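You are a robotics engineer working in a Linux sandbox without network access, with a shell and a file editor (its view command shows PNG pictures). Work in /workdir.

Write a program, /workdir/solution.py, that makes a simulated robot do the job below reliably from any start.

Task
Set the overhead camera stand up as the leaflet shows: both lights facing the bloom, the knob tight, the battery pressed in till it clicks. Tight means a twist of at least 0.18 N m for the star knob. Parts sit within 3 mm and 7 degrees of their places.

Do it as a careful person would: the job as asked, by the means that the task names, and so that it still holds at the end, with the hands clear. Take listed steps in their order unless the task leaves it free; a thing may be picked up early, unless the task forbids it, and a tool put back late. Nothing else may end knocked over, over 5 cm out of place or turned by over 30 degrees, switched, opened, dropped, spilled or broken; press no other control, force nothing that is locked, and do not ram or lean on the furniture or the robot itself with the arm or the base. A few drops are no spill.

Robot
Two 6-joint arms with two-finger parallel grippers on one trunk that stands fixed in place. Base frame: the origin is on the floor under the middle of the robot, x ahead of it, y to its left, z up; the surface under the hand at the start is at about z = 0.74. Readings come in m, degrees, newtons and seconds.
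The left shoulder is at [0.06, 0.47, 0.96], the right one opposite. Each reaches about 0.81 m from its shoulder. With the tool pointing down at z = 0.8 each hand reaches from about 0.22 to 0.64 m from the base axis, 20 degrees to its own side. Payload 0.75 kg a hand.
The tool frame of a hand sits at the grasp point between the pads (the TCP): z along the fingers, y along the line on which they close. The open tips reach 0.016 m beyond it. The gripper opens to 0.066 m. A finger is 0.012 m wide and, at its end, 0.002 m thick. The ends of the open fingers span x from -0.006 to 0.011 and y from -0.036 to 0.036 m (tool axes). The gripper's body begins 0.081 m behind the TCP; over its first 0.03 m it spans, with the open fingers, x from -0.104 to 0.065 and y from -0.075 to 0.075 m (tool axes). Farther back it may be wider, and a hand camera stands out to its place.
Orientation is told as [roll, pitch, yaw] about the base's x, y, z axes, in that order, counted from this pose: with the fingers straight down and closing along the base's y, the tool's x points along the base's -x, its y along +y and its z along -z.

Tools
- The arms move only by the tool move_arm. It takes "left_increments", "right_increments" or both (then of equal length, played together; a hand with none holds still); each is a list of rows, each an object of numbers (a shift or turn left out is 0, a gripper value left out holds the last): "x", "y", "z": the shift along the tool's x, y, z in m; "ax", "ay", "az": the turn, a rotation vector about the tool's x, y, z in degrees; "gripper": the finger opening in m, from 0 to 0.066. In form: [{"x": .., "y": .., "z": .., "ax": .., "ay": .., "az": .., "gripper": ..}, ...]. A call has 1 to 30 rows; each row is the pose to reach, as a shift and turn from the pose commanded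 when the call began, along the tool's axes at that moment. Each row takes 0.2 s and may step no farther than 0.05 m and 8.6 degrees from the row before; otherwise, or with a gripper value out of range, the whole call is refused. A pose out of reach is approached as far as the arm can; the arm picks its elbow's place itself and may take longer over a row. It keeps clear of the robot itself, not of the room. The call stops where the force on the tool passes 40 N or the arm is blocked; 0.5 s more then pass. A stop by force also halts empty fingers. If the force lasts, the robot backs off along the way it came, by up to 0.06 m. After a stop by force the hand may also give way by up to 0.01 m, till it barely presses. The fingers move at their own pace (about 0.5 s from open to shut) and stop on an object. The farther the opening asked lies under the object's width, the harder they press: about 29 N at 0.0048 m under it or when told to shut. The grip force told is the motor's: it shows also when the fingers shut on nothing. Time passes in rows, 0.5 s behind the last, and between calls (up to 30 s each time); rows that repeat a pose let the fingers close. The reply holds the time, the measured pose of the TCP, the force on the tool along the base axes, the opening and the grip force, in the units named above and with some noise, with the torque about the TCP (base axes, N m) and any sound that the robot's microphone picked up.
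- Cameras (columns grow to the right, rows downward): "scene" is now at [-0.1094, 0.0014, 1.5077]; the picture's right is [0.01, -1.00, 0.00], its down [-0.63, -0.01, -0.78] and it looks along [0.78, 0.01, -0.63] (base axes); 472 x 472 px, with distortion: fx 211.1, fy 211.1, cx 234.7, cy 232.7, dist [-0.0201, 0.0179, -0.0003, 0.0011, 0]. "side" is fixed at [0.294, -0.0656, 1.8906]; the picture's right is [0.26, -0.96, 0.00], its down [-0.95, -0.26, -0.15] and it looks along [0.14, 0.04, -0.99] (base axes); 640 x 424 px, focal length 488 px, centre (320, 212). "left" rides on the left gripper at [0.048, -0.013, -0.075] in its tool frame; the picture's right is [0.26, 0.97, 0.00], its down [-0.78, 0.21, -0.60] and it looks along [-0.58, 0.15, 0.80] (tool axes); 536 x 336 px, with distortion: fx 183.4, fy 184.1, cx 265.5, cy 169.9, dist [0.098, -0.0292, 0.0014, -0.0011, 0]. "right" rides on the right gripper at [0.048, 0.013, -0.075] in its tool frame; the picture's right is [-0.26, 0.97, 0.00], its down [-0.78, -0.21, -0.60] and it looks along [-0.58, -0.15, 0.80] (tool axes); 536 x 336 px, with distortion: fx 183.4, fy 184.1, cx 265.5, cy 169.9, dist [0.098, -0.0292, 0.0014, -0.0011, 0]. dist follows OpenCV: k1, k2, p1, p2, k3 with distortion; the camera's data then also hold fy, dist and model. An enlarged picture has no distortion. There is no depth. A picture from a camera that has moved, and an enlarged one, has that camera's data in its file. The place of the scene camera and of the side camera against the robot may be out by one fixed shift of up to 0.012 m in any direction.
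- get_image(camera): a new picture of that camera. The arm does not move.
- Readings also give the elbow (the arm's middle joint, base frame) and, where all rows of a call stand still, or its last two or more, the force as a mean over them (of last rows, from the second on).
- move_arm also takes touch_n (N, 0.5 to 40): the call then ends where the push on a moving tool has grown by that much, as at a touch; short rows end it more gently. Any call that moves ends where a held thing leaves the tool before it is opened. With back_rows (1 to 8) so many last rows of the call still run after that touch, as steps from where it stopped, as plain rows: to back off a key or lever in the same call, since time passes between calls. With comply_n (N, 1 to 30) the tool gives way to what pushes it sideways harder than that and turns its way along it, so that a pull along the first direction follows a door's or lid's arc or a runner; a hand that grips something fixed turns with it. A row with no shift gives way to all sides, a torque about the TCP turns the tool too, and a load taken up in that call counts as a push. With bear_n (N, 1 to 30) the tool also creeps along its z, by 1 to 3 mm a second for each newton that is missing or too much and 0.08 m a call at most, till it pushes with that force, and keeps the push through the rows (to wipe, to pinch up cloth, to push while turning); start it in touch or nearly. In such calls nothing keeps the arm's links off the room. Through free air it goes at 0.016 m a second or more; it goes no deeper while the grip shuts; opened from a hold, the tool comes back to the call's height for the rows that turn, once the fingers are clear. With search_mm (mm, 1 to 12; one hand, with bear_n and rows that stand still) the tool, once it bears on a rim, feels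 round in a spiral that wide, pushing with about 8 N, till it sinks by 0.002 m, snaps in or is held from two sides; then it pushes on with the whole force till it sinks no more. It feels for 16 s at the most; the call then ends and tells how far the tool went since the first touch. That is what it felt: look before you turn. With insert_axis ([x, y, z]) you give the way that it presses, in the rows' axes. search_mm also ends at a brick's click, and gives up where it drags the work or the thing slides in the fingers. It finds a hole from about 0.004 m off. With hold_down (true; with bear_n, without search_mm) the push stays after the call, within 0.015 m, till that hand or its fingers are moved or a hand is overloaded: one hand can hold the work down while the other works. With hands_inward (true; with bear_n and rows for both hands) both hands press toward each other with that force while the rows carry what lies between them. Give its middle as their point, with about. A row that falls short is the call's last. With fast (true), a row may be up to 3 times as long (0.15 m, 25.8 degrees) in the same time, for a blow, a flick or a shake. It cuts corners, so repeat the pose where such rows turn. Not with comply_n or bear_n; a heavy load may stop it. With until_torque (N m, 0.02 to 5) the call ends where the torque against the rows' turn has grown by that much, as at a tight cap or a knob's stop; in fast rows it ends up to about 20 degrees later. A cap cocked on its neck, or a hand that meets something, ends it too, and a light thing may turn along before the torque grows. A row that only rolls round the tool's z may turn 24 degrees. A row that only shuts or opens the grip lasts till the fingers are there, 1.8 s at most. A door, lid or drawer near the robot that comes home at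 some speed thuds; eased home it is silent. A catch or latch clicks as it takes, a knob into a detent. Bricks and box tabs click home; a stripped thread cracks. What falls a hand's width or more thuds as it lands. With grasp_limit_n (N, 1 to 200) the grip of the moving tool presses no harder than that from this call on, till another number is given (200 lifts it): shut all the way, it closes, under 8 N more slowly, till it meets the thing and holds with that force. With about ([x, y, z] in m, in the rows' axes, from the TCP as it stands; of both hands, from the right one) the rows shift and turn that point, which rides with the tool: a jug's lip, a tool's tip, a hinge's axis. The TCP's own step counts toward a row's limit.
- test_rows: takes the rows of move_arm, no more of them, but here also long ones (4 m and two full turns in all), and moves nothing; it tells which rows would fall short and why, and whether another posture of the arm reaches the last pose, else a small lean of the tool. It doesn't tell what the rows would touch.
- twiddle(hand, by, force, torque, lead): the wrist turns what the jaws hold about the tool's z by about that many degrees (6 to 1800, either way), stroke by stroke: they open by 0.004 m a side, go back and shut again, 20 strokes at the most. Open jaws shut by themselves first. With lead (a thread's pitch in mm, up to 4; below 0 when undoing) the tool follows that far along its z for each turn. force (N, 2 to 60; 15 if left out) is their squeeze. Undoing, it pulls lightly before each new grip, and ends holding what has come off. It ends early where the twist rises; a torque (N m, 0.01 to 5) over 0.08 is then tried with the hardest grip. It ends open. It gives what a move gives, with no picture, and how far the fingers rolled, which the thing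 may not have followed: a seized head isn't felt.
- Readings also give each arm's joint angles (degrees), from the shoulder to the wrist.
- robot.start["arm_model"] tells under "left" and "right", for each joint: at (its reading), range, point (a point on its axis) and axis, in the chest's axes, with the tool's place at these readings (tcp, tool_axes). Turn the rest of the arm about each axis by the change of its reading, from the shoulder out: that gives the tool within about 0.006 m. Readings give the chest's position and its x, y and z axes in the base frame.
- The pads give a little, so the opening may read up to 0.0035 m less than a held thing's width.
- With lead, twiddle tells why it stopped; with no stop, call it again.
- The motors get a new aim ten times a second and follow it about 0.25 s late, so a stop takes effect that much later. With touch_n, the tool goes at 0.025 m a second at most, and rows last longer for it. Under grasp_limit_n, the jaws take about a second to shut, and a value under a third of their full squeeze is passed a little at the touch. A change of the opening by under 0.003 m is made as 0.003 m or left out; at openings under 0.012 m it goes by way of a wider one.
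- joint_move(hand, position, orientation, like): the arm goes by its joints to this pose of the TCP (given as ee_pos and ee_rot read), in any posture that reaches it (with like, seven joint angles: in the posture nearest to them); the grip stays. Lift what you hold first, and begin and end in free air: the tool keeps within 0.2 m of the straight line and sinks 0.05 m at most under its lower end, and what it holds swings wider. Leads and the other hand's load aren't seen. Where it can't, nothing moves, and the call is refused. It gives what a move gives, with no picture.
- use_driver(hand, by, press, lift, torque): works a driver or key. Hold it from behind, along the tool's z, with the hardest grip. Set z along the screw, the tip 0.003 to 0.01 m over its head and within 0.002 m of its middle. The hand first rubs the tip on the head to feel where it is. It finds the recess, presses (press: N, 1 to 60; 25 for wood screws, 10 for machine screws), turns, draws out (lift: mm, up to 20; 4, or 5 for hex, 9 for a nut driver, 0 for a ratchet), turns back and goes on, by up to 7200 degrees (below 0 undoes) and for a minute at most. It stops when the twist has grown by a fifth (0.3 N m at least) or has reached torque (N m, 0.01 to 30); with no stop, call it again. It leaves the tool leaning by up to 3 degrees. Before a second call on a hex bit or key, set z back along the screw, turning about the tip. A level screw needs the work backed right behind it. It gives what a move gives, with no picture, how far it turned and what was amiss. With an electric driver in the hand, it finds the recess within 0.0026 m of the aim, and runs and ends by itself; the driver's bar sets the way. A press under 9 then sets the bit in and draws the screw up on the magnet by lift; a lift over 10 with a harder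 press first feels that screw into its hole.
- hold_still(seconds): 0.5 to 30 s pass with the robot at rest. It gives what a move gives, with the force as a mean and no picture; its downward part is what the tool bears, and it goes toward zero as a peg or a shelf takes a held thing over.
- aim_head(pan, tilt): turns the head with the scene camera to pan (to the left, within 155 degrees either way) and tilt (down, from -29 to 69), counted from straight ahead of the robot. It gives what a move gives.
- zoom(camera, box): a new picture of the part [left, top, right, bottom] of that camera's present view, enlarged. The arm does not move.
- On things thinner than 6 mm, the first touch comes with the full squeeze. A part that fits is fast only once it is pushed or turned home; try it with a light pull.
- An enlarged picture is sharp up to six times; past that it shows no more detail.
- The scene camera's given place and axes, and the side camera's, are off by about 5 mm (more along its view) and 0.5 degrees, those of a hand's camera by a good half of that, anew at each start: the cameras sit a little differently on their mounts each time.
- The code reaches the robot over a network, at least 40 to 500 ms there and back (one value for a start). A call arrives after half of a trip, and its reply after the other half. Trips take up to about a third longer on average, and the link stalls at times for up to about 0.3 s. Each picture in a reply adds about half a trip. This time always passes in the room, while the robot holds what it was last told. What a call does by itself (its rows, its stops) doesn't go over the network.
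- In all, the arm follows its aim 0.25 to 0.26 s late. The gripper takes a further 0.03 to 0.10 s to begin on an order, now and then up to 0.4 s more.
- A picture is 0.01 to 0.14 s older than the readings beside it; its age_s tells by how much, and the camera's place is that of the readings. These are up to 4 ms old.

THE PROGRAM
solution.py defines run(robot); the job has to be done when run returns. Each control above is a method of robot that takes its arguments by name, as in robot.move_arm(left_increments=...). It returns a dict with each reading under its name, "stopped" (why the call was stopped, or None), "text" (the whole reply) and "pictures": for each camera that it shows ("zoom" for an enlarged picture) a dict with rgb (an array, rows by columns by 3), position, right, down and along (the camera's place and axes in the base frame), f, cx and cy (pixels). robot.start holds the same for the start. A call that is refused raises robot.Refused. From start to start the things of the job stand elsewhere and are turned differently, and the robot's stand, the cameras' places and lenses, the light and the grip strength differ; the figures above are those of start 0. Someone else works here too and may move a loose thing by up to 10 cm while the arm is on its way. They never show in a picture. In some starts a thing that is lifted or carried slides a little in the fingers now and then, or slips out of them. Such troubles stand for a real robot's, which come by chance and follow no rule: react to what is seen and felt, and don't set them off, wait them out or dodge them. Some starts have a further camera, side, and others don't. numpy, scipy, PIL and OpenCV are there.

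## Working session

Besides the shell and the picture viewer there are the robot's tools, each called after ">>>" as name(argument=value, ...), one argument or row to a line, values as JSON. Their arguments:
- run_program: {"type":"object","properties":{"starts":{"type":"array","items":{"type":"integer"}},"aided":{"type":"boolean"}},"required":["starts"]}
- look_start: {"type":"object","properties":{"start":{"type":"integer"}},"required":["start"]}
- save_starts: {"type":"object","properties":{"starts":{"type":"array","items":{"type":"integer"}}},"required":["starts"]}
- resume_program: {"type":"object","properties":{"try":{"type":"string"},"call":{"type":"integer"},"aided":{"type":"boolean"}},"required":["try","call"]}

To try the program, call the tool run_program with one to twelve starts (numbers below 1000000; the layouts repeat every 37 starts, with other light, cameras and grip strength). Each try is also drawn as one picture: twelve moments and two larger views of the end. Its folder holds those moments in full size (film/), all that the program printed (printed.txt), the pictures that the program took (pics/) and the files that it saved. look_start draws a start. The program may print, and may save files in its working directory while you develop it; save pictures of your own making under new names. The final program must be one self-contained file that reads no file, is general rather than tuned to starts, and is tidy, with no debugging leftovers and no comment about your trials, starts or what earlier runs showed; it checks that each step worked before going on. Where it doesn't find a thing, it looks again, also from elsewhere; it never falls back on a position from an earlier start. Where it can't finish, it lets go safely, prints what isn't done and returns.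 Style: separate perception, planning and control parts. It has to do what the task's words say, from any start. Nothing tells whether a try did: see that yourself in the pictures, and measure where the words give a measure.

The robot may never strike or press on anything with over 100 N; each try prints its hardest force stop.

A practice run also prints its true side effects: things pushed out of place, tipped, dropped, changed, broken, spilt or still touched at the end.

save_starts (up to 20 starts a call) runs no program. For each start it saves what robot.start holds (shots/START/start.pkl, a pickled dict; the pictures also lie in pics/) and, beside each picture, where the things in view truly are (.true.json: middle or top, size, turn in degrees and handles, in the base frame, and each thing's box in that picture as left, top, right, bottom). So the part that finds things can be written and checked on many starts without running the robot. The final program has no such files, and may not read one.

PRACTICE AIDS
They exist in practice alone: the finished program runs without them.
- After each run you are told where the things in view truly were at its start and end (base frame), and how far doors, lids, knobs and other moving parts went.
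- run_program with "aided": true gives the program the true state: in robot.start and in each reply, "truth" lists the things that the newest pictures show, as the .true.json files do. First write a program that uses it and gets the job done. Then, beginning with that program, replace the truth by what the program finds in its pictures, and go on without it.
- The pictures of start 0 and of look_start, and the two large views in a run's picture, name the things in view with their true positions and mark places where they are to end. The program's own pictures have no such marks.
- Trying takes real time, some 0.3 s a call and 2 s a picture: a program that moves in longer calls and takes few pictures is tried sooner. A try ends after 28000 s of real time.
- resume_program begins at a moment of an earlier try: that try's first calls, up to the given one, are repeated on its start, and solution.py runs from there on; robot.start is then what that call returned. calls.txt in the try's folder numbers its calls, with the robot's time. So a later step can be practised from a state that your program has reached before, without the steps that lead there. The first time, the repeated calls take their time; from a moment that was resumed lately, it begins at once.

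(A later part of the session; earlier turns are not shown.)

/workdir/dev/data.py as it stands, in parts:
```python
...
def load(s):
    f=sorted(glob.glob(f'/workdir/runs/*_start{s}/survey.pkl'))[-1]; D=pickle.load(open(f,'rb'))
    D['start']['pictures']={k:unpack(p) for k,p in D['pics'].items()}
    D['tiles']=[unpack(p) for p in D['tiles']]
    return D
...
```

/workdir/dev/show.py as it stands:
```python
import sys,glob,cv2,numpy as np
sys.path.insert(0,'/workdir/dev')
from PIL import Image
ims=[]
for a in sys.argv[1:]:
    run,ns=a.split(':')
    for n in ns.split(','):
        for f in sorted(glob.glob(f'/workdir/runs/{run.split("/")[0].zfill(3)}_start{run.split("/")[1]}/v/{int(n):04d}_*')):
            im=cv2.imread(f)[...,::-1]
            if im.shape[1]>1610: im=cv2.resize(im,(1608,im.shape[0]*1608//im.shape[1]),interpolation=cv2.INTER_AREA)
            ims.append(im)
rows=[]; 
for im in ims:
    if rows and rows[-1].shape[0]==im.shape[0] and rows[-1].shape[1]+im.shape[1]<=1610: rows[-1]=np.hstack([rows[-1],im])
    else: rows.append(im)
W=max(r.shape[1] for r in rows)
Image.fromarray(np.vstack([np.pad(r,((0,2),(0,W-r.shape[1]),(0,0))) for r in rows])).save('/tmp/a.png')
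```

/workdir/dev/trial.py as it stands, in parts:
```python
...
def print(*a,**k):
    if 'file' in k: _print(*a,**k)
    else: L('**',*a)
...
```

```bash
cd /workdir && cat dev/lg.sh; dev/lg.sh 23/9 0 2000 'refit|joint|find' | cut -c1-220 | tail -90
```

```text
#!/bin/bash
# lg.sh run/start from to [pattern to drop]
f=/workdir/runs/$(printf %03d ${1%/*})_start${1#*/}/log.txt
awk -v a=${2:-0} -v b=${3:-99999} '{ if ($1 ~ /^[0-9]+$/) n=$1; if (n>=a && n<=b) print }' $f | grep -vE "${4:-refit (watch|measure_joint) [-0-9.]+ \||saved|calibrated|   (left|right|scene) }" | sed -E 's/^ *([0-9]+) +[0-9]+s +/\1 /; s/  +/ /g; s/\[ /[/g; s/ \]/]/g; s/\. /.0 /g' | cut -c1-${W:-200}
82 right [1.5 0.6 0.1 -6.0 -0.9 1.6 -1.0 2.6 0.3 0.1 0.1 0.1 -1.0 2.2 1.0 -0.3 -0.6]
82 scene [1.8 -11.6 4.4 -0.2 -0.2 -0.3] [err [4.9 -2.7 0.5] tilt 0/0] [err [1.9 -2.2 0.] tilt 0/0] [err [2.8 -4.5 0.] tilt 0/0]
96 survey front 0.226 wall -0.64 base [413.9 75.3] 176 [] boom1.5 plin1.9 bloo1.8 knob1.2 colu0.7 coun1.6 came1.3 batt1.4 ligh1.6 ligh1.0 micr0.7 11s
96 slide 20 [363.9 25.3] -24 awk [179.3 0.5] 3s
96 drag left w35 tilt 8 [-20.0 0.0 0.0 0.0 0.0 50.]
105 hold base gap 34.4/35 [-0.4 1.6 -0.6 0.2 0.2 -0.]
127 survey front 0.226 wall -0.64 base [388.5 75.1] -130 [] 1s
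127 slide 15 [358.5 25.1] -20 awk [138.4 1.] 3s
127 drag left w35 tilt 8 [-10.0 0.0 0.0 0.0 0.0 50.]
133 hold base gap 34.4/35 [0.5 0.7 -0.3 0.1 -0.0 -0.1]
155 survey front 0.226 wall -0.64 base [367.8 77.7] -82 [] 1s
155 slide 9 [367.8 27.7] -32 awk [58.5 0.2] 3s
161 plan microphone right cost 3.2 last True w21 tip [0.0 -6.0 42.] tilts 2>0 open 35,35 to [390.0 -510.0 750.5] st 193 chk 5 0.3s
167 hold microphone gap 19.3/21 [0.1 0.2 -1.1 -0.2 0.2 0.1]
170 plan microphone held right cost 3.5 last True w19 tip [-0.4 -6.8 40.9] tilts 0>5 open 0,33 to [390.0 -510.0 750.5] st 193 chk 24 0.4s
178 drag left w35 tilt 0 [0.0 -50.0 0.0 0.0 0.0 50.]
188 hold base gap 34.4/35 [0.2 0.3 0.6 0.0 0.1 -0.1]
210 survey front 0.226 wall -0.64 base [361.5 31.] -31 [] 1s
210 slide 1 [361.5 31.] -31 awk [0.6 0.6] 4s
210 == saved base
210 == step plinth
217 plan plinth left cost 3.1 last True w56 tip [0.0 1.6 5.2] tilts 15>15 open 66,66 to [340.9 -3.2 750.] st 2 chk 2 0.0s
223 hold plinth gap 51.9/56 [0.1 0.4 -0.4 0.1 -0.1 -0.2]
226 plan plinth held left cost 3.3 last True w52 tip [1.0 1.2 4.9] tilts 15>15 open 0,66 to [340.9 -3.2 750.] st 2 chk 13 0.1s
252 == saved s0
252 == step bloom
262 plan bloom left cost 3.3 last True w44 tip [0.0 -2.3 30.5] tilts 23>22 open 58,58 to [343.0 -3.7 758.4] st 2 chk 4 0.0s
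268 hold bloom gap 44.2/44 [-0.7 1.3 -2.1 0.1 -0.0 0.1]
271 plan bloom held left cost 3.1 last True w44 tip [-0.3 -2.7 29.5] tilts 23>22 open 0,58 to [343.0 -3.7 758.4] st 2 chk 2 0.0s
297 == saved s1
297 == step light
306 plan light right cost 3.1 last True w46 tip [0.0 0.0 60.] tilts 0>0 open 60,60 to [424.7 -52.8 753.1] st 2 chk 2 0.0s
312 hold light gap 44.8/46 [-1.3 -0.7 -1.7 0.0 0.3 -0.1]
315 plan light held right cost 3.0 last True w45 tip [0.1 0.8 57.7] tilts 1>1 open 0,59 to [424.7 -52.8 753.1] st 2 chk 2 0.0s
343 == saved s2
343 == step light
356 plan light right cost 16.7 last False w46 tip [1.3 0.0 66.8] tilts 30>60 open 60,60 to [375.0 -255.0 852.] st 500 chk 909 9.5s
362 hold light gap 44.8/46 [-0.1 0.8 0.1 0.2 0.1 -0.2]
365 plan light held right cost 15.8 last False w45 tip [1.0 0.8 67.3] tilts 30>60 open 0,59 to [375.0 -255.0 852.] st 500 chk 771 9.5s
380 plan light right cost 9.4 last False w46 tip [-1.3 0.0 66.8] tilts 60>30 open 60,60 to [441.5 -460.7 748.] st 528 chk 292 3.6s
388 hold light gap 44.8/46 [1.7 -0.7 0.9 -0.1 -0.5 0.2]
391 plan light held right cost 8.1 last False w45 tip [-0.9 0.8 61.7] tilts 59>27 open 0,59 to [441.5 -460.7 748.] st 528 chk 74 1.2s
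410 plan light right cost 4.8 last True w46 tip [-1.2 0.0 65.1] tilts 37>52 open 60,60 to [259.3 46.1 751.3] st 2 chk 20 0.2s
417 hold light gap 44.8/46 [-0.3 -0.2 -1.0 -0.2 0.1 0.2]
420 plan light held right cost 3.6 last True w45 tip [-2.1 0.8 64.8] tilts 37>52 open 0,59 to [259.3 46.1 751.3] st 2 chk 2 0.0s
422 plan light held right cost 3.9 last True w45 tip [-2.1 0.8 64.8] tilts 51>38 open 0,59 to [289.3 -578.5 748.] st 525 chk 24 0.4s
447 survey front 0.226 wall -0.64 base [362.2 30.5] -31 [] ligh1.1 2s
447 == step light
456 plan light right cost 4.8 last True w46 tip [-1.2 0.0 65.1] tilts 37>52 open 60,60 to [259.3 46.1 751.3] st 2 chk 13 0.1s
462 hold light gap 44.8/46 [-0.9 -0.2 -1.1 -0.1 0.0 -0.1]
465 plan light held right cost 3.6 last True w45 tip [-2.3 0.8 64.5] tilts 37>52 open 0,59 to [259.3 46.1 751.3] st 2 chk 2 0.0s
506 == saved s3
506 == step column
515 plan column left cost 3.7 last True w20 tip [0.0 3.7 55.2] tilts 38>37 open 34,34 to [396.6 86.8 751.4] st 2 chk 2 0.0s
522 hold column gap 19.3/20 [-0.3 0.2 -1.5 -0.2 -0.1 0.1]
525 plan column held left cost 3.3 last True w19 tip [-0.8 2.4 53.3] tilts 36>36 open 0,33 to [396.6 86.8 751.4] st 2 chk 2 0.0s
654 == saved s4
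654 == step boom
664 plan boom left cost 3.6 last True w48 tip [0.0 18.0 5.] tilts 1>1 open 62,62 to [379.8 62.8 901.] st 2 chk 9 0.1s
671 hold boom gap 47.3/48 [-0.6 0.6 0.1 -0.1 0.1 0.1]
674 plan boom held left cost 3.1 last True w47 tip [-0.9 18.0 4.8] tilts 0>1 open 0,61 to [379.8 62.8 901.] st 2 chk 2 0.0s
702 == saved s5
702 == step knob
709 plan knob left cost 3.2 last True w30 tip [-3.0 0.0 15.] tilts 1>1 open 44,44 to [395.7 86.2 911.9] st 2 chk 6 0.0s
715 hold knob gap 30.5/30 [0.6 0.1 -0.5 -0.2 0.2 0.1]
718 plan knob held left cost 3.1 last True w30 tip [-4.4 0.8 17.6] tilts 1>2 open 0,44 to [395.7 86.2 911.9] st 2 chk 2 0.0s
805 ! stopped in row 9 (left hand): the torque grew by the amount asked; the commanded pose is now the measured one
818 == saved s6
818 == step counterweight
837 survey front 0.226 wall -0.64 base [362.2 29.8] -31 [] 0s
837 == step counterweight
843 plan counterweight left cost 3.0 last True w36 tip [0.0 0.0 5.] tilts 0>1 open 50,50 to [425.4 132.9 913.5] st 2 chk 2 0.0s
849 hold counterweight gap 33.7/36 [-0.1 -0.1 -0.5 0.1 0.0 0.2]
852 plan counterweight held left cost 3.0 last True w34 tip [-1.1 -0.1 4.9] tilts 0>1 open 0,48 to [425.4 132.9 913.5] st 2 chk 2 0.0s
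880 == saved s7
880 == step camera
888 plan camera right cost 3.4 last True w36 tip [1.6 0.0 31.2] tilts 15>15 open 50,50 to [338.9 -2.8 899.6] st 2 chk 10 0.1s
894 hold camera gap 35.4/36 [0.4 0.4 -0.1 -0.1 -0.1 -0.1]
897 plan camera held right cost 3.1 last True w35 tip [1.2 0.8 31.1] tilts 16>15 open 0,49 to [338.9 -2.8 899.6] st 2 chk 2 0.0s
924 == saved s8
924 == step battery
943 survey front 0.226 wall -0.64 base [362.2 29.8] -31 [] 0s
943 == step battery
949 plan battery right cost 5.4 last True w28 tip [0.0 0.9 19.8] tilts 51>38 open 42,42 to [343.0 -2.7 924.1] st 2 chk 17 0.1s
957 hold battery gap 26.7/28 [1.5 1.0 0.5 -0.0 -0.2 -0.2]
960 plan battery held right cost 3.3 last True w27 tip [1.0 0.3 19.6] tilts 51>38 open 0,41 to [343.0 -2.7 924.1] st 2 chk 2 0.0s
1007 ** Setback: the battery does not click.
1024 survey front 0.226 wall -0.64 base [362.2 29.8] -31 [] 0s
1024 == step battery
1041 ** Setback: the battery does not click.
```

View /workdir/runs/023_start9/film.png

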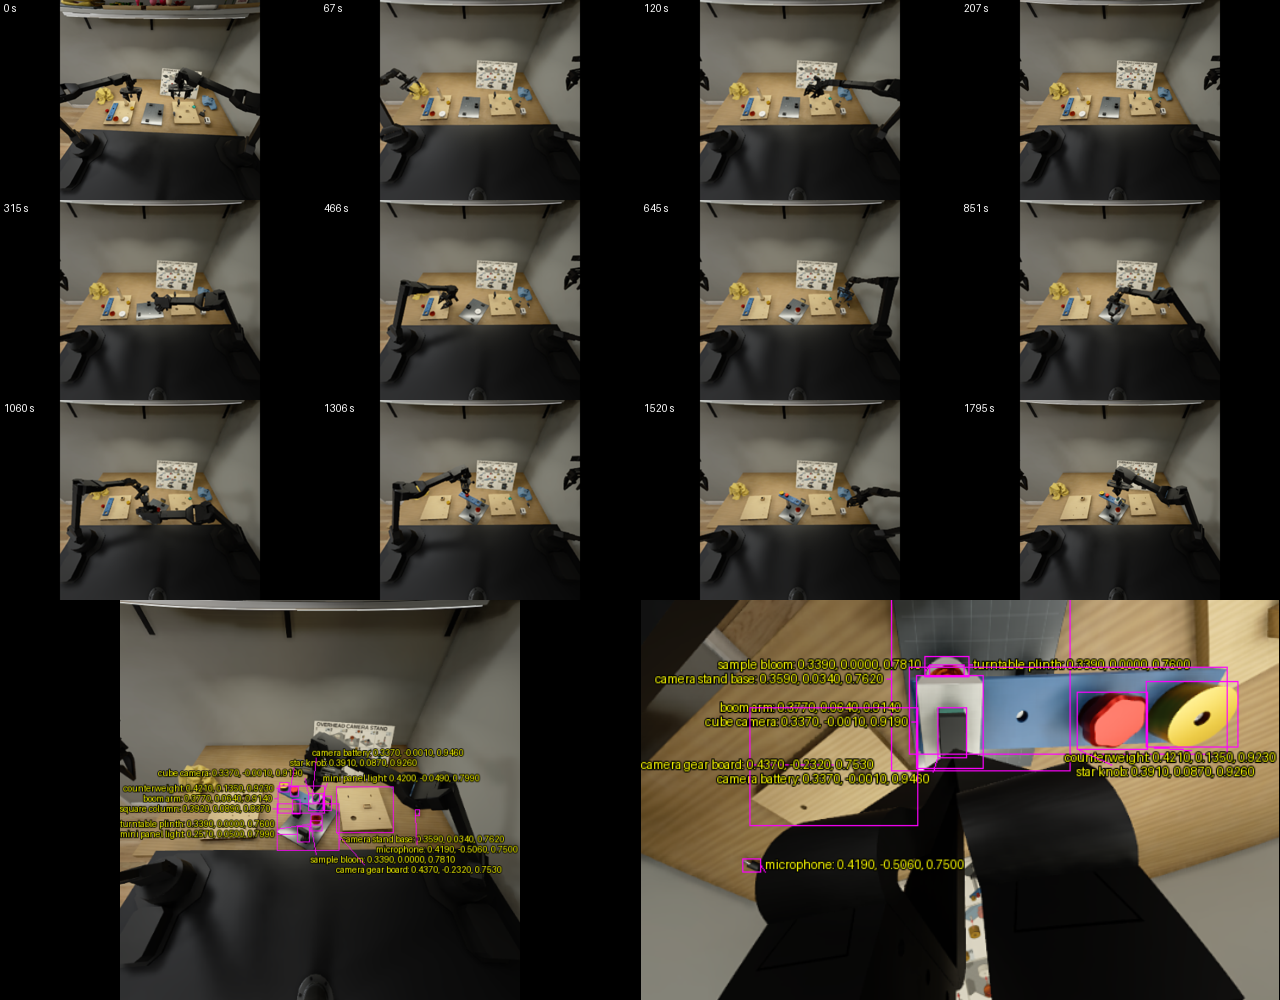

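```bash
cd /workdir && grep -h '\*\*\|  !' runs/023_start9/log.txt runs/023_start22/log.txt; dev/lg.sh 23/9 955 1045 'xxx' | cut -c1-200; awk '$1>=985' runs/023_start9/moves.txt | cut -c1-200
```

```text
 422  397s ** Setback: the left arm finds no free way.
 805  705s   ! stopped in row 9 (left hand): the torque grew by the amount asked; the commanded pose is now the measured one
 822  718s ** Setback: the left arm finds no free way.
 928  801s ** Setback: the right arm finds no free way.
1007  910s ** Setback: the battery does not click.
1041  952s ** Setback: the battery does not click.
 542  469s ** Setback: the knob is not in its place.
 565  486s ** Setback: the knob is not where it was.
 585  501s ** Setback: the knob is not where it was.
957 hold battery gap 26.7/28 [1.5 1.0 0.5 -0.0 -0.2 -0.2]
960 refit measure_load 1.21 | battery s0.87 n269 d[0.9 0.4 -0.6 -0.0 0.3 0.1] [err [1.6 -5.1 -0.3] tilt 89/90]
960 plan battery held right cost 3.3 last True w27 tip [1.0 0.3 19.6] tilts 51>38 open 0,41 to [343.0 -2.7 924.1] st 2 chk 2 0.0s
968 refit measure_joint 0.87 | battery s0.85 n454 d[-0.2 -0.4 0.3 -0.3 0.4 0.6] | camera s0.92 n861 d[-0.9 -0.0 -0.7 -0.0 -0.3 -0.2] [err [3.5 -3.8 0.8] tilt 1/2]
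968 joint battery [1.2 0.9 44.9] [-0.5 1.4 0.7] entry 21 gap 26.7
972 refit measure_joint 0.87 | battery s0.85 n235 d[-0.0 0.1 -0.0 -0.4 0.5 0.] | camera s0.89 n411 d[-0.1 0.1 -0.1 -0.0 0.0 0.1] [err [3.8 -3.5 1.2] tilt 0/0]
972 joint battery [1.0 2.2 26.3] [-0.2 0.2 0.] entry 21 gap 26.7
982 refit measure_joint 0.73 | battery s0.87 n187 d[-0.2 -0.2 -0.1 0.2 -0.1 0.1] | camera s0.88 n391 d[0.3 0.3 0.5 -0.1 0.2 0.] [err [3.0 -3.4 0.6] tilt 1/1]
982 joint battery [-0.2 0.1 16.3] [0.7 -0.5 0.1] entry 21 gap 26.7
993 refit measure_joint 0.53 REGAIN | battery s0.87 n312 d[-2.8 -4.4 -4.5 1.9 -2.0 -0.5] | camera s0.88 n474 d[-1.5 -2.2 -2.1 0.8 -0.4 0.] [err [4.4 -3.0 0.4] tilt 4/3]
993 joint battery [0.1 0.7 10.3] [2.2 -2.3 -0.3] entry 21 gap 40.7
1007 ** Setback: the battery does not click.
1024 survey front 0.226 wall -0.64 base [362.2 29.8] -31 [] 0s
1024 == step battery
1041 ** Setback: the battery does not click.
985 1676.1 move_arm right 7 {} [0.3439, -0.012, 0.9785] [-2.8, -4.0, 14.4] [0.0, 0.09, 0.01] 0.0267 32.9
986 1681.8 move_arm right 25 {} [0.3429, -0.0123, 0.9747] [-7.7, -11.3, 2.9] [0.01, 0.04, 0.01] 0.0267 33.0
987 1684.0 move_arm right 7 {} [0.3433, -0.0126, 0.9735] [-3.4, -5.5, 11.4] [0.0, -0.1, 0.02] 0.0267 33.0
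988 1685.0 move_arm right 2 {} [0.3436, -0.0129, 0.9739] [0.5, 0.0, 2.1] [-0.02, 0.07, -0.01] 0.0267 32.8
989 1686.4 move_arm right 3 {} [0.3435, -0.0129, 0.9739] [1.9, 2.8, -0.5] [-0.1, 0.05, 0.0] 0.0407 0.0
990 1688.8 move_arm right 9 {} [0.3256, -0.0377, 1.0071] [5.2, 8.6, -0.8] [0.12, -0.13, -0.01] 0.0407 0.1
994 1694.2 move_arm right 18 {} [0.337, -0.0077, 1.0048] [-2.0, -3.6, 0.4] [-0.12, 0.05, 0.04] 0.0 20.9
995 1696.0 move_arm right 6 {} [0.339, -0.0071, 0.9914] [9.8, 13.5, 3.6] [-0.16, 0.07, 0.0] 0.0 19.6
996 1697.2 move_arm right 3 {} [0.3367, -0.0092, 0.9868] [0.5, 0.4, 1.6] [0.0, -0.08, -0.01] 0.0 20.5
997 1698.2 move_arm right 2 {} [0.3371, -0.0071, 0.9897] [-0.9, 1.2, -3.7] [-0.14, 0.06, 0.03] 0.0 20.2
998 1700.7 move_arm right 9 {'touch_n': 35} [0.3368, -0.0061, 0.9865] [8.1, 11.5, 5.7] [-0.1, 0.05, 0.04] 0.0 20.2
999 1703.6 move_arm right 9 {'touch_n': 35} [0.3368, -0.005, 0.9845] [3.5, 5.5, 22.0] [-0.27, 0.04, 0.06] 0.0 20.7
1000 1706.4 move_arm right 10 {'touch_n': 35} [0.337, -0.0054, 0.9842] [0.2, 0.9, 19.6] [0.02, -0.02, 0.02] 0.0 20.4
1001 1709.8 move_arm right 12 {'touch_n': 35} [0.337, -0.0055, 0.9841] [-2.6, -3.8, 18.2] [-0.1, -0.02, -0.01] 0.0 20.7
1002 1713.8 move_arm right 14 {'touch_n': 35} [0.3366, -0.0048, 0.9838] [3.9, 3.3, 29.1] [-0.29, 0.09, 0.06] 0.0 20.7
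1003 1718.3 move_arm right 16 {'touch_n': 35} [0.3362, -0.0047, 0.9838] [-2.1, -4.9, 26.5] [-0.25, 0.01, 0.0] 0.0 20.0
1004 1723.3 move_arm right 18 {'touch_n': 35} [0.3369, -0.0045, 0.9837] [-4.6, -7.8, 27.5] [-0.03, 0.01, 0.04] 0.0 20.0
1005 1729.0 move_arm right 20 {'touch_n': 35} [0.3364, -0.0053, 0.9833] [-12.0, -16.2, 21.7] [0.04, -0.14, 0.05] 0.0 20.2
1006 1730.2 move_arm right 3 {} [0.3372, -0.0049, 0.985] [2.4, 2.9, 4.7] [-0.06, 0.01, 0.0] 0.0 20.6
1007 1732.2 move_arm right 7 {} [0.3363, -0.0074, 1.0088] [-8.6, -13.3, -6.2] [0.19, -0.05, 0.02] 0.0 20.5
1008 1737.8 move_arm left 24 {} [0.2492, 0.5333, 1.1504] [1.5, -0.3, -4.9] [0.12, -0.19, 0.04] 0.0657 0.0
1009 1742.7 move_arm right 21 {} [0.2518, -0.512, 1.1509] [5.1, -0.4, 5.5] [0.0, -0.19, -0.05] 0.0 21.2
1010 1744.3 move_arm right 3 {} [0.2502, -0.5129, 1.1506] [5.3, -1.9, 4.7] [0.09, 0.01, 0.04] 0.0657 0.0
1011 1745.4 aim_head right 0 {'pan': 0, 'tilt': 50} [0.2501, -0.5129, 1.1504] [4.7, -2.2, 4.5] [0.06, 0.01, 0.04] 0.0657 0.0
1025 1754.5 move_arm right 21 {} [0.3371, -0.0071, 0.9994] [-7.9, -12.5, -3.4] [-0.08, 0.04, 0.0] 0.0 23.7
1026 1755.9 move_arm right 4 {} [0.3357, -0.0071, 0.9877] [4.2, 9.0, 0.1] [-0.05, -0.05, -0.02] 0.0 23.5
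1027 1756.8 move_arm right 2 {} [0.3387, -0.0094, 0.9902] [3.5, 6.0, -1.0] [-0.16, 0.07, 0.0] 0.0 24.0
1028 1758.0 move_arm right 3 {} [0.3373, -0.0076, 0.9907] [9.5, 12.4, 2.8] [-0.19, 0.06, 0.05] 0.0 23.9
1029 1759.0 move_arm right 2 {} [0.3361, -0.0075, 0.9865] [-0.1, -1.8, 1.4] [0.03, -0.01, 0.01] 0.0 23.5
1030 1760.0 move_arm right 2 {} [0.3375, -0.0075, 0.9906] [-1.1, -1.2, -4.1] [0.14, -0.07, -0.05] 0.0 23.8
1031 1761.0 move_arm right 2 {} [0.3367, -0.0071, 0.9889] [10.2, 14.3, 4.2] [-0.19, 0.05, 0.03] 0.0 24.3
1032 1763.2 move_arm right 8 {'touch_n': 35} [0.3362, -0.0069, 0.986] [7.9, 11.2, 8.8] [-0.24, 0.06, 0.02] 0.0 23.7
1033 1766.1 move_arm right 9 {'touch_n': 35} [0.3356, -0.0067, 0.9849] [-0.7, -1.3, 17.0] [-0.01, -0.04, 0.06] 0.0 23.8
1034 1768.9 move_arm right 10 {'touch_n': 35} [0.3364, -0.0067, 0.9846] [1.5, 4.3, 23.5] [-0.35, 0.07, -0.02] 0.0 23.7
1035 1772.3 move_arm right 12 {'touch_n': 35} [0.3365, -0.0069, 0.9843] [2.0, 2.7, 27.1] [-0.35, 0.04, 0.04] 0.0 23.8
1036 1776.3 move_arm right 14 {'touch_n': 35} [0.3361, -0.0066, 0.9842] [-0.2, -1.7, 25.9] [-0.29, 0.08, 0.02] 0.0 23.8
1037 1780.8 move_arm right 16 {'touch_n': 35} [0.3356, -0.0061, 0.9841] [-2.0, -4.4, 26.8] [-0.32, -0.01, 0.04] 0.0 23.4
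1038 1785.9 move_arm right 18 {'touch_n': 35} [0.3366, -0.0059, 0.9843] [-1.8, -0.7, 33.1] [-0.4, 0.09, 0.11] 0.0 23.6
1039 1791.5 move_arm right 20 {'touch_n': 35} [0.3369, -0.006, 0.9842] [-1.0, -1.8, 34.4] [-0.29, 0.17, 0.11] 0.0 23.8
1040 1792.7 move_arm right 3 {} [0.337, -0.0064, 0.9854] [4.6, 5.2, 6.3] [-0.15, 0.1, 0.05] 0.0 23.7
1041 1794.5 move_arm right 6 {} [0.3359, -0.0077, 1.0069] [-6.6, -11.8, -4.7] [0.12, -0.02, -0.08] 0.0 23.8
```

```bash
cd /workdir && dev/lg.sh 23/22 440 600 'xxx' | cut -c1-200; awk '$1>=500' runs/023_start22/moves.txt | cut -c1-200 | head -60
```

```text
442 refit measure_joint 0.89 | boom s0.91 n517 d[0.0 0.1 0.0 0.0 -0.1 0.] | column s0.89 n201 d[0.2 -0.5 0.1 0.0 -0.1 -0.1] [err [-1.3 1.3 1.1] tilt 1/1]
442 joint boom [-2.4 -0.0 11.3] [-0.2 0.0 0.2] entry 11 gap 47.3
453 refit measure_joint 0.89 | boom s0.92 n518 d[-0.0 -0.1 -0.1 0.1 -0.0 0.] | column s0.90 n201 d[0.1 0.0 -0.0 0.0 -0.1 -0.1] [err [-1.4 1.2 0.9] tilt 2/2]
453 joint boom [-2.4 -0.1 11.3] [-0.1 -0.2 0.4] entry 11 gap 47.3
464 refit measure_joint 0.90 | boom s0.92 n521 d[0.0 0.1 -0.0 -0.1 -0.1 -0.] | column s0.84 n205 d[0.3 -0.5 0.1 0.2 -0.0 -0.] [err [-1.1 0.6 1.] tilt 1/1]
464 joint boom [-1.6 1.5 11.2] [-0.0 0.1 -0.2] entry 11 gap 47.3
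470 refit measure_joint 0.77 | boom s0.92 n674 d[-0.0 -0.2 -0.1 0.2 0.1 0.] | column s0.85 n191 d[-0.6 0.1 0.2 0.2 0.5 -0.1] [err [-2.2 0.9 1.5] tilt 2/1]
470 joint boom [-1.3 0.2 12.8] [0.5 0.1 -0.1] entry 11 gap 47.3
480 refit measure_joint 0.79 | boom s0.92 n674 d[-0.0 -0.0 -0.0 -0.1 -0.1 -0.] | column s0.83 n196 d[-0.5 0.8 -0.4 -0.1 0.3 0.] [err [-1.2 0.9 1.1] tilt 1/1]
480 joint boom [-0.8 1.3 6.6] [0.2 -0.3 0.3] entry 11 gap 47.3
487 refit measure_joint 0.88 | boom s0.92 n771 d[-0.9 -1.9 -1.0 4.5 -0.8 -0.] | column s0.84 n208 d[-0.1 -1.0 -0.2 0.0 -0.2 0.1] [err [-1.7 1.5 2.1] tilt 5/5]
487 joint boom [-0.1 -0.2 1.7] [4.1 -0.8 -0.4] entry 11 gap 61.2
487 == saved s5
487 == step knob
495 find knob 0.78 s0.74 moved [-0.6 0.3 0.2] 1.1s [err [-1.5 0.2 1.4] tilt 1/0]
495 plan knob left cost 3.2 last True w30 tip [-3.0 0.0 15.] tilts 1>1 open 44,44 to [403.3 59.3 912.9] st 2 chk 2 0.0s
497 refit watch 0.96 | knob s0.85 n162 d[-0.3 0.2 2.2 -0.5 -0.3 -0.7] [err [-1.8 0.4 3.6] tilt 2/0]
499 refit watch 0.93 | knob s0.86 n151 d[0.1 -0.4 -1.0 0.2 -0.2 0.1] [err [-1.6 0.1 2.6] tilt 2/0]
502 hold knob gap 30.5/30 [0.5 -0.1 -0.3 -0.1 0.0 0.8]
505 refit measure_load 0.45 | knob s0.70 n194 d[1.0 0.4 0.6 0.1 -0.6 0.2] [err [-1.8 0.5 1.7] tilt 2/1]
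505 plan knob held left cost 3.2 last True w30 tip [-3.4 -1.0 14.5] tilts 2>1 open 0,44 to [403.3 59.3 912.9] st 2 chk 2 0.0s
514 refit measure_joint 0.59 | knob s0.77 n616 d[-0.2 0.4 -0.9 0.2 0.2 -0.] | column s0.86 n323 d[-0.3 -0.3 -0.1 0.5 0.2 -0.2] [err [-1.5 0.8 2.9] tilt 2/2]
514 joint knob [1.5 4.5 38.5] [-0.0 -0.7 0.7] entry 13 gap 30.5
518 refit measure_joint 0.61 | knob s0.73 n345 d[-0.0 -0.1 0.1 -0.3 0.1 0.] | column s0.88 n158 d[0.2 -0.0 -0.2 -0.0 -0.1 -0.] [err [-1.8 0.6 3.4] tilt 1/1]
518 joint knob [-0.1 0.9 17.3] [-0.3 0.2 0.2] entry 13 gap 30.5
527 refit measure_joint 0.67 | knob s0.76 n341 d[0.0 0.1 -0.1 0.9 0.3 0.1] | column s0.88 n135 d[0.1 0.2 0.0 0.0 -0.1 -0.] [err [-1.6 1.3 2.5] tilt 2/1]
527 joint knob [-0.8 0.2 9.4] [0.9 0.4 0.5] entry 13 gap 30.5
542 refit measure_joint 0.81 | knob s0.76 n533 d[-2.0 3.7 3.1 2.9 2.1 -5.7] | column s0.88 n133 d[-0.0 -0.2 -0.0 -0.1 0.0 -0.] [err [-1.0 0.9 2.9] tilt 1/1]
542 joint knob [-0.2 -0.2 7.8] [-0.1 1.3 -12.7] entry 13 gap 44.4
542 ** Setback: the knob is not in its place.
559 survey front 0.250 wall -0.74 base [381.2 -1.5] -20 [] 0s
559 == step knob
565 find knob NONE
565 ** Setback: the knob is not where it was.
578 survey front 0.250 wall -0.74 base [381.2 -1.5] -20 [] knob0.4 1s
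578 == step knob
585 find knob NONE
585 ** Setback: the knob is not where it was.
500 865.4 move_arm left 6 {} [0.42, 0.3021, 0.7903] [1.6, -1.0, 4.0] [0.05, 0.17, 0.02] 0.0439 0.0
501 866.5 move_arm left 3 {} [0.4187, 0.3002, 0.7894] [1.7, -0.6, 3.4] [0.06, 0.2, -0.01] 0.0439 0.0
502 867.9 move_arm left 3 {} [0.4184, 0.2999, 0.7892] [-1.0, 1.6, 5.8] [-0.16, -0.11, 0.02] 0.0305 32.6
503 870.3 move_arm left 9 {} [0.4181, 0.3003, 0.8282] [-1.8, 1.5, -4.9] [-0.13, -0.12, 0.01] 0.0305 32.9
506 877.5 move_arm left 30 {} [0.4342, 0.125, 1.0045] [-9.1, 9.6, -3.7] [-0.09, -0.07, 0.0] 0.0305 33.2
507 881.1 move_arm left 15 {} [0.4082, 0.0593, 0.983] [-0.8, 0.9, 1.4] [0.16, 0.11, 0.01] 0.0305 33.1
508 887.8 move_arm right 30 {} [0.202, 0.0186, 0.9836] [0.8, -2.4, 2.1] [0.03, -0.07, -0.17] 0.0658 0.1
509 889.0 move_arm right 3 {} [0.2334, 0.0296, 0.9715] [0.2, -7.6, 2.0] [-0.01, 0.06, 0.04] 0.0658 0.0
515 891.7 move_arm left 6 {} [0.4058, 0.0567, 0.9596] [2.3, -2.2, 3.2] [0.17, 0.07, 0.01] 0.0305 32.9
519 893.5 move_arm left 3 {} [0.4074, 0.0575, 0.9568] [6.5, -7.0, 11.9] [0.15, 0.26, 0.01] 0.0305 32.8
520 894.5 move_arm left 2 {} [0.4061, 0.0577, 0.957] [-10.7, 12.9, -4.0] [-0.12, -0.18, 0.01] 0.0305 33.2
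521 895.5 move_arm left 2 {} [0.4053, 0.0576, 0.9617] [10.9, -14.2, 2.8] [0.2, 0.05, 0.04] 0.0305 33.3
522 896.7 move_arm left 3 {} [0.4062, 0.0572, 0.9569] [-10.0, 12.5, -2.4] [-0.02, -0.07, -0.02] 0.0305 32.6
523 898.9 move_arm left 8 {} [0.4065, 0.0565, 0.9547] [-0.8, -1.0, -2.9] [-0.15, -0.14, -0.05] 0.0305 33.2
524 904.5 move_arm left 25 {} [0.4048, 0.0558, 0.9516] [-4.7, 6.3, -0.9] [-0.05, 0.0, 0.0] 0.0305 33.4
528 906.5 move_arm left 4 {} [0.4058, 0.056, 0.9502] [10.2, -13.2, 2.5] [0.19, 0.09, 0.0] 0.0305 33.0
529 912.1 move_arm left 25 {} [0.4064, 0.0562, 0.9505] [4.4, -6.6, 12.7] [0.24, 0.29, 0.0] 0.0305 33.2
530 913.6 move_arm left 5 {} [0.4063, 0.0555, 0.9499] [2.2, -3.1, 12.2] [-0.05, 0.06, -0.01] 0.0305 32.9
531 919.2 move_arm left 25 {} [0.406, 0.0568, 0.9504] [-7.5, 9.0, 4.4] [-0.1, 0.0, -0.03] 0.0305 32.9
532 921.2 move_arm left 7 {} [0.4061, 0.0555, 0.9499] [6.1, -10.0, 18.9] [0.13, 0.34, 0.01] 0.0305 33.0
533 926.8 move_arm left 25 {} [0.4058, 0.0556, 0.9501] [-7.6, 10.5, 8.4] [-0.01, 0.17, -0.02] 0.0305 32.5
534 927.8 move_arm left 2 {} [0.4056, 0.0558, 0.9501] [-5.0, 6.9, -3.9] [-0.12, -0.11, -0.02] 0.0305 32.6
535 932.8 move_arm left 21 {'bear_n': 5} [0.4079, 0.0556, 0.9473] [-5.0, 6.4, 0.6] [-0.09, -0.03, 0.01] 0.0302 32.9
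536 933.6 joint_move left 0 {} [0.4079, 0.0556, 0.9472] [0.0, -0.6, -1.8] [-0.16, -0.18, -0.01] 0.0302 33.1
537 934.6 move_arm left 2 {} [0.4079, 0.0556, 0.9473] [0.4, -0.6, -1.8] [-0.14, -0.12, 0.0] 0.0302 33.2
538 936.0 move_arm left 3 {} [0.4076, 0.0559, 0.9475] [-1.2, 1.7, -1.1] [-0.06, -0.12, -0.02] 0.0444 0.1
539 938.4 move_arm left 9 {} [0.4042, 0.0577, 0.9909] [-8.6, 9.9, -4.2] [-0.15, -0.08, -0.02] 0.0444 0.1
543 945.6 move_arm left 30 {} [0.3234, 0.4923, 1.1517] [6.2, 0.1, 5.6] [0.02, -0.19, -0.03] 0.0444 0.0
544 947.8 move_arm left 8 {} [0.2507, 0.5283, 1.1521] [5.9, 1.5, 4.8] [0.13, -0.16, -0.03] 0.0444 0.2
545 949.2 move_arm left 3 {} [0.25, 0.5284, 1.1515] [6.0, 1.4, 5.2] [0.1, -0.04, 0.05] 0.066 0.0
546 955.8 move_arm right 30 {} [0.2561, -0.5336, 1.1496] [0.8, -1.4, -3.3] [-0.11, -0.15, 0.0] 0.0658 0.1
547 956.8 move_arm right 2 {} [0.2501, -0.5336, 1.1522] [1.5, 0.0, -3.9] [-0.13, -0.14, -0.01] 0.0658 0.0
548 957.9 aim_head right 0 {'pan': 0, 'tilt': 50} [0.2499, -0.5335, 1.1527] [2.0, -0.1, -4.1] [-0.05, -0.15, 0.01] 0.0658 0.2
560 965.6 move_arm left 17 {} [0.4221, 0.1407, 0.9876] [-7.3, 3.9, -0.5] [0.09, 0.05, -0.16] 0.066 0.1
562 971.0 move_arm left 23 {} [0.3587, 0.0409, 1.0278] [-2.8, 9.6, -2.0] [-0.17, 0.05, -0.08] 0.066 0.1
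564 977.8 move_arm left 30 {} [0.4566, 0.1208, 0.9944] [-1.6, 0.7, 2.2] [0.09, 0.03, -0.06] 0.066 0.1
566 983.5 move_arm left 22 {} [0.2518, 0.5279, 1.1507] [4.9, 1.0, 5.5] [-0.03, -0.11, -0.05] 0.066 0.0
567 984.6 aim_head right 0 {'pan': 0, 'tilt': 50} [0.249, -0.533, 1.1561] [1.6, -0.4, 0.5] [-0.02, -0.02, 0.02] 0.0658 0.0
579 993.7 move_arm left 21 {} [0.5517, 0.1333, 0.8273] [-7.5, 4.4, 3.9] [0.02, 0.11, -0.16] 0.066 0.1
581 1000.5 move_arm left 30 {} [0.576, 0.1303, 0.8411] [-13.4, 5.5, 0.2] [-0.07, -0.12, 0.09] 0.066 0.0
582 1002.1 move_arm left 5 {} [0.5762, 0.1358, 0.8344] [-9.6, 4.3, 0.3] [-0.05, -0.05, 0.06] 0.066 0.0
584 1005.3 move_arm left 11 {} [0.5622, 0.1168, 0.8459] [14.2, -7.3, -3.0] [0.0, 0.16, -0.1] 0.066 0.1
```

```bash
cd /workdir; ls dev | tr '\n' ' '; ls pics | head -30; ls runs/023_start9 runs/023_start9/v | tail -30; cat runs/023_start9/printed.txt | tail
```

```text
__pycache__ collect.py colstat.py core.py data.py ed.py exp.py fitdims.py fr.py fr2.py hid.py hid2.py hid3.py kin.py lg.sh mini.py mont.py param_models.py pic.py rec.py rect.py show.py t_cal0.py t_cal1.py t_cal2.py t_cal3.py t_dbg.py t_find.py t_fing.py t_knob.py t_lag.py t_look.py t_plan.py t_slab.py trial.py whole.py 0736_knob.jpg
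0745_knob.jpg
0760_knob.jpg
0837_survey.jpg
0843_find_counterweight.jpg
0845_counterweight.jpg
0847_counterweight.jpg
0852_counterweight.jpg
0859_counterweight.jpg
0863_counterweight.jpg
0873_counterweight.jpg
0880_counterweight.jpg
0888_find_camera.jpg
0890_camera.jpg
0892_camera.jpg
0897_camera.jpg
0906_camera.jpg
0910_camera.jpg
0917_camera.jpg
0924_camera.jpg
0943_survey.jpg
0949_find_battery.jpg
0952_battery.jpg
0954_battery.jpg
0960_battery.jpg
0968_battery.jpg
0972_battery.jpg
0982_battery.jpg
0993_battery.jpg
1024_survey.jpg
```

```bash
cd /workdir && python3 dev/show.py 23/9:960,968,982,993
```

```text
(no output)
```

View /tmp/a.png

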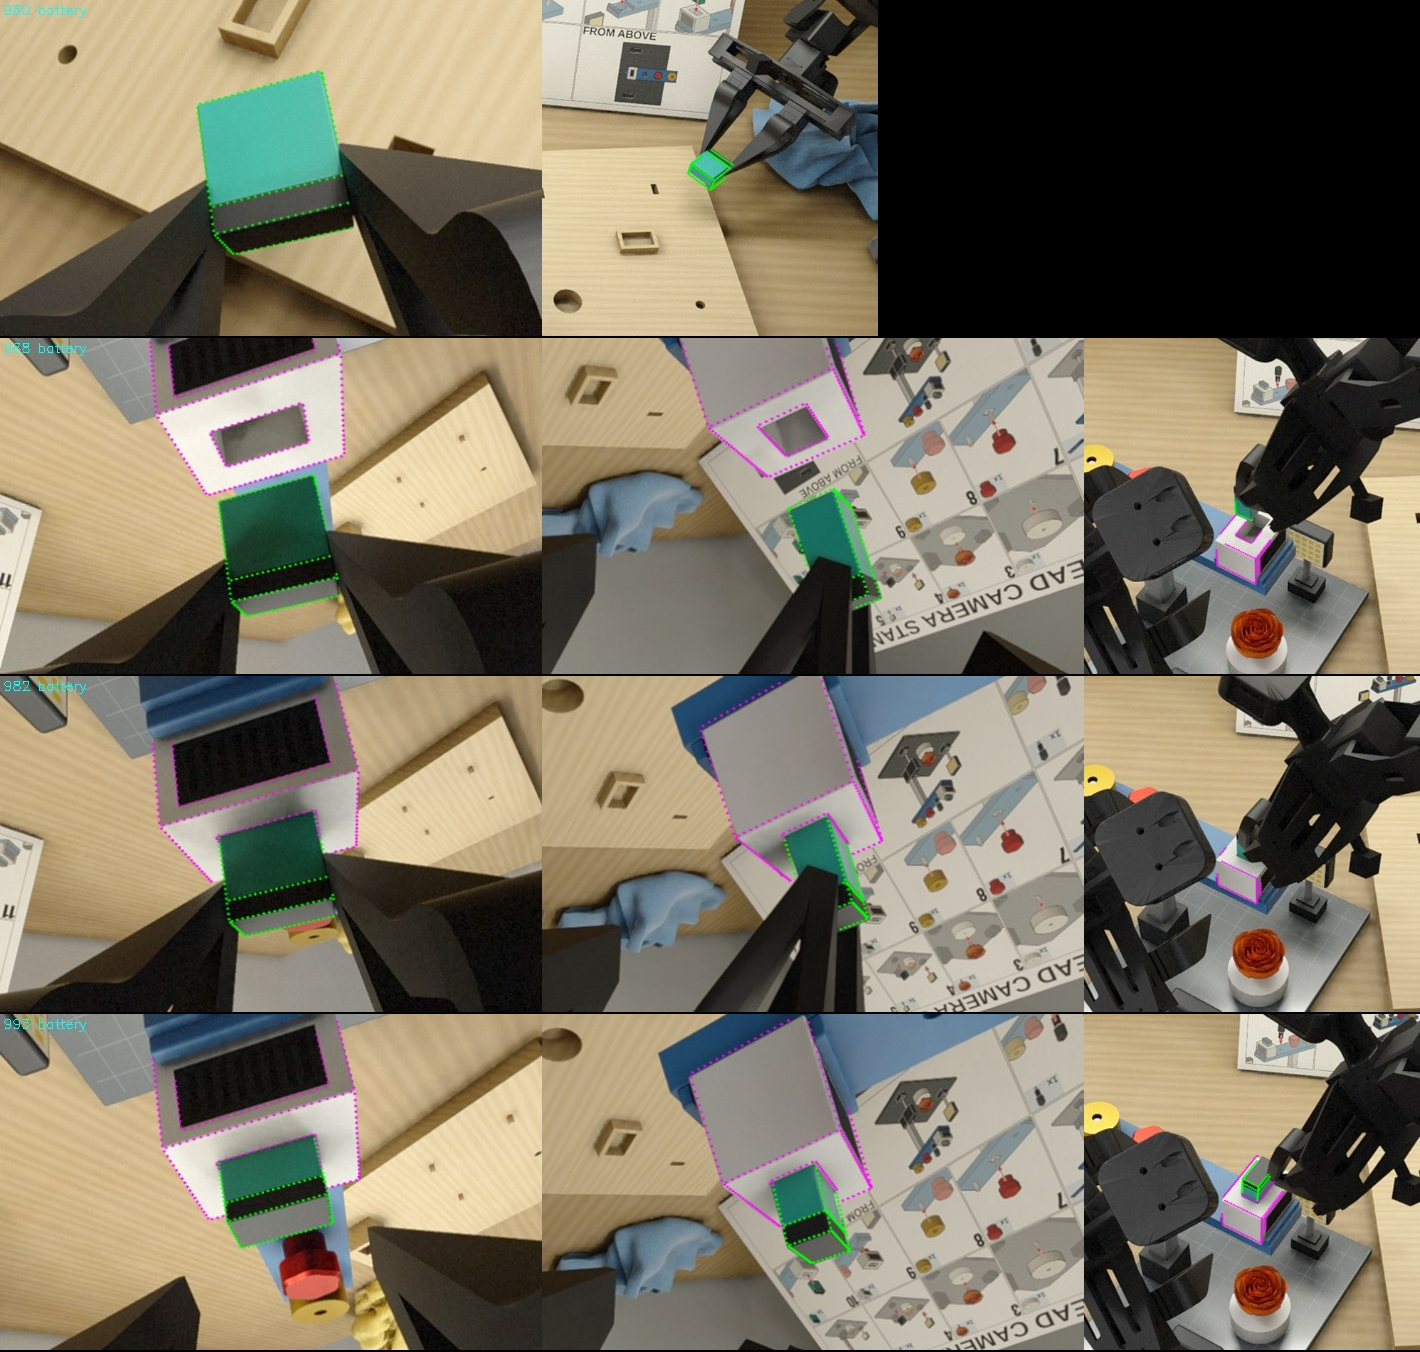

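```bash
cd /workdir; ls start0/pics; python3 -c "
import json,glob
for f in glob.glob('shots/9/pics/*scene*.true.json')+glob.glob('start0/pics/*true*'):
    d=json.load(open(f)); 
    for t in (d if isinstance(d,list) else d.get('things',d)): print(t)
    break
" | cut -c1-500; ls /tmp/*.png /tmp/*.jpg 2>/dev/null | head -30
```

```text
000_left.json
000_left.png
000_right.json
000_right.png
000_scene.json
000_scene.png
000_side.json
000_side.png
{'name': 'camera stand base', 'centre': [0.409, 0.078, 0.762], 'size': [0.25, 0.19, 0.045], 'yaw': 176.0, 'tilt': 0, 'foot_top_z': [0.74, 0.785], 'box': [191, 242, 245, 297]}
{'name': 'turntable plinth', 'centre': [0.311, 0.321, 0.768], 'size': [0.056, 0.056, 0.02], 'yaw': -88.0, 'tilt': 0, 'foot_top_z': [0.758, 0.778], 'box': [146, 275, 163, 290]}
{'name': 'sample bloom', 'centre': [0.307, 0.406, 0.769], 'size': [0.046, 0.046, 0.048], 'yaw': -88.0, 'tilt': 0, 'foot_top_z': [0.745, 0.793], 'box': [125, 274, 138, 287]}
{'name': 'mini panel light', 'centre': [0.505, -0.169, 0.791], 'size': [0.016, 0.046, 0.094], 'yaw': -88.0, 'tilt': 0, 'foot_top_z': [0.744, 0.838], 'box': [276, 234, 284, 251]}
{'name': 'mini panel light', 'centre': [0.44, -0.415, 0.748], 'size': [0.016, 0.046, 0.094], 'yaw': 143.0, 'tilt': 90, 'foot_top_z': [0.74, 0.756], 'box': [327, 258, 344, 276]}
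{'name': 'square column', 'centre': [0.489, 0.363, 0.845], 'size': [0.02, 0.02, 0.175], 'yaw': -88.0, 'tilt': 0, 'foot_top_z': [0.758, 0.933], 'box': [145, 222, 159, 246]}
{'name': 'boom arm', 'centre': [0.402, 0.48, 0.772], 'size': [0.048, 0.205, 0.028], 'yaw': -88.0, 'tilt': 0, 'foot_top_z': [0.758, 0.786], 'box': [108, 243, 138, 285]}
{'name': 'counterweight', 'centre': [0.441, 0.295, 0.768], 'size': [0.037, 0.037, 0.02], 'yaw': -40.0, 'tilt': 0, 'foot_top_z': [0.758, 0.778], 'box': [165, 251, 175, 261]}
{'name': 'cube camera', 'centre': [0.334, -0.414, 0.763], 'size': [0.052, 0.036, 0.046], 'yaw': 174.0, 'tilt': 0, 'foot_top_z': [0.74, 0.786], 'box': [339, 276, 356, 294]}
{'name': 'microphone', 'centre': [0.389, -0.124, 0.769], 'size': [0.021, 0.021, 0.06], 'yaw': -89.0, 'tilt': 91, 'foot_top_z': [0.753, 0.784], 'box': [266, 263, 272, 277]}
{'name': 'star knob', 'centre': [0.409, 0.541, 0.753], 'size': [0.032, 0.032, 0.027], 'yaw': 109.0, 'tilt': 0, 'foot_top_z': [0.74, 0.767], 'box': [106, 257, 116, 266]}
{'name': 'camera battery', 'centre': [0.494, -0.333, 0.765], 'size': [0.028, 0.014, 0.031], 'yaw': 39.0, 'tilt': 90, 'foot_top_z': [0.758, 0.772], 'box': [311, 247, 321, 256]}
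{'name': 'stand parts board', 'centre': [0.407, 0.4, 0.764], 'size': [0.24, 0.28, 0.048], 'yaw': -88.0, 'tilt': 0, 'foot_top_z': [0.74, 0.788], 'box': [101, 238, 179, 296]}
{'name': 'camera gear board', 'centre': [0.437, -0.232, 0.753], 'size': [0.23, 0.26, 0.026], 'yaw': -88.0, 'tilt': 0, 'foot_top_z': [0.74, 0.766], 'box': [264, 240, 331, 293]}
/tmp/a.png
/tmp/b.png
```

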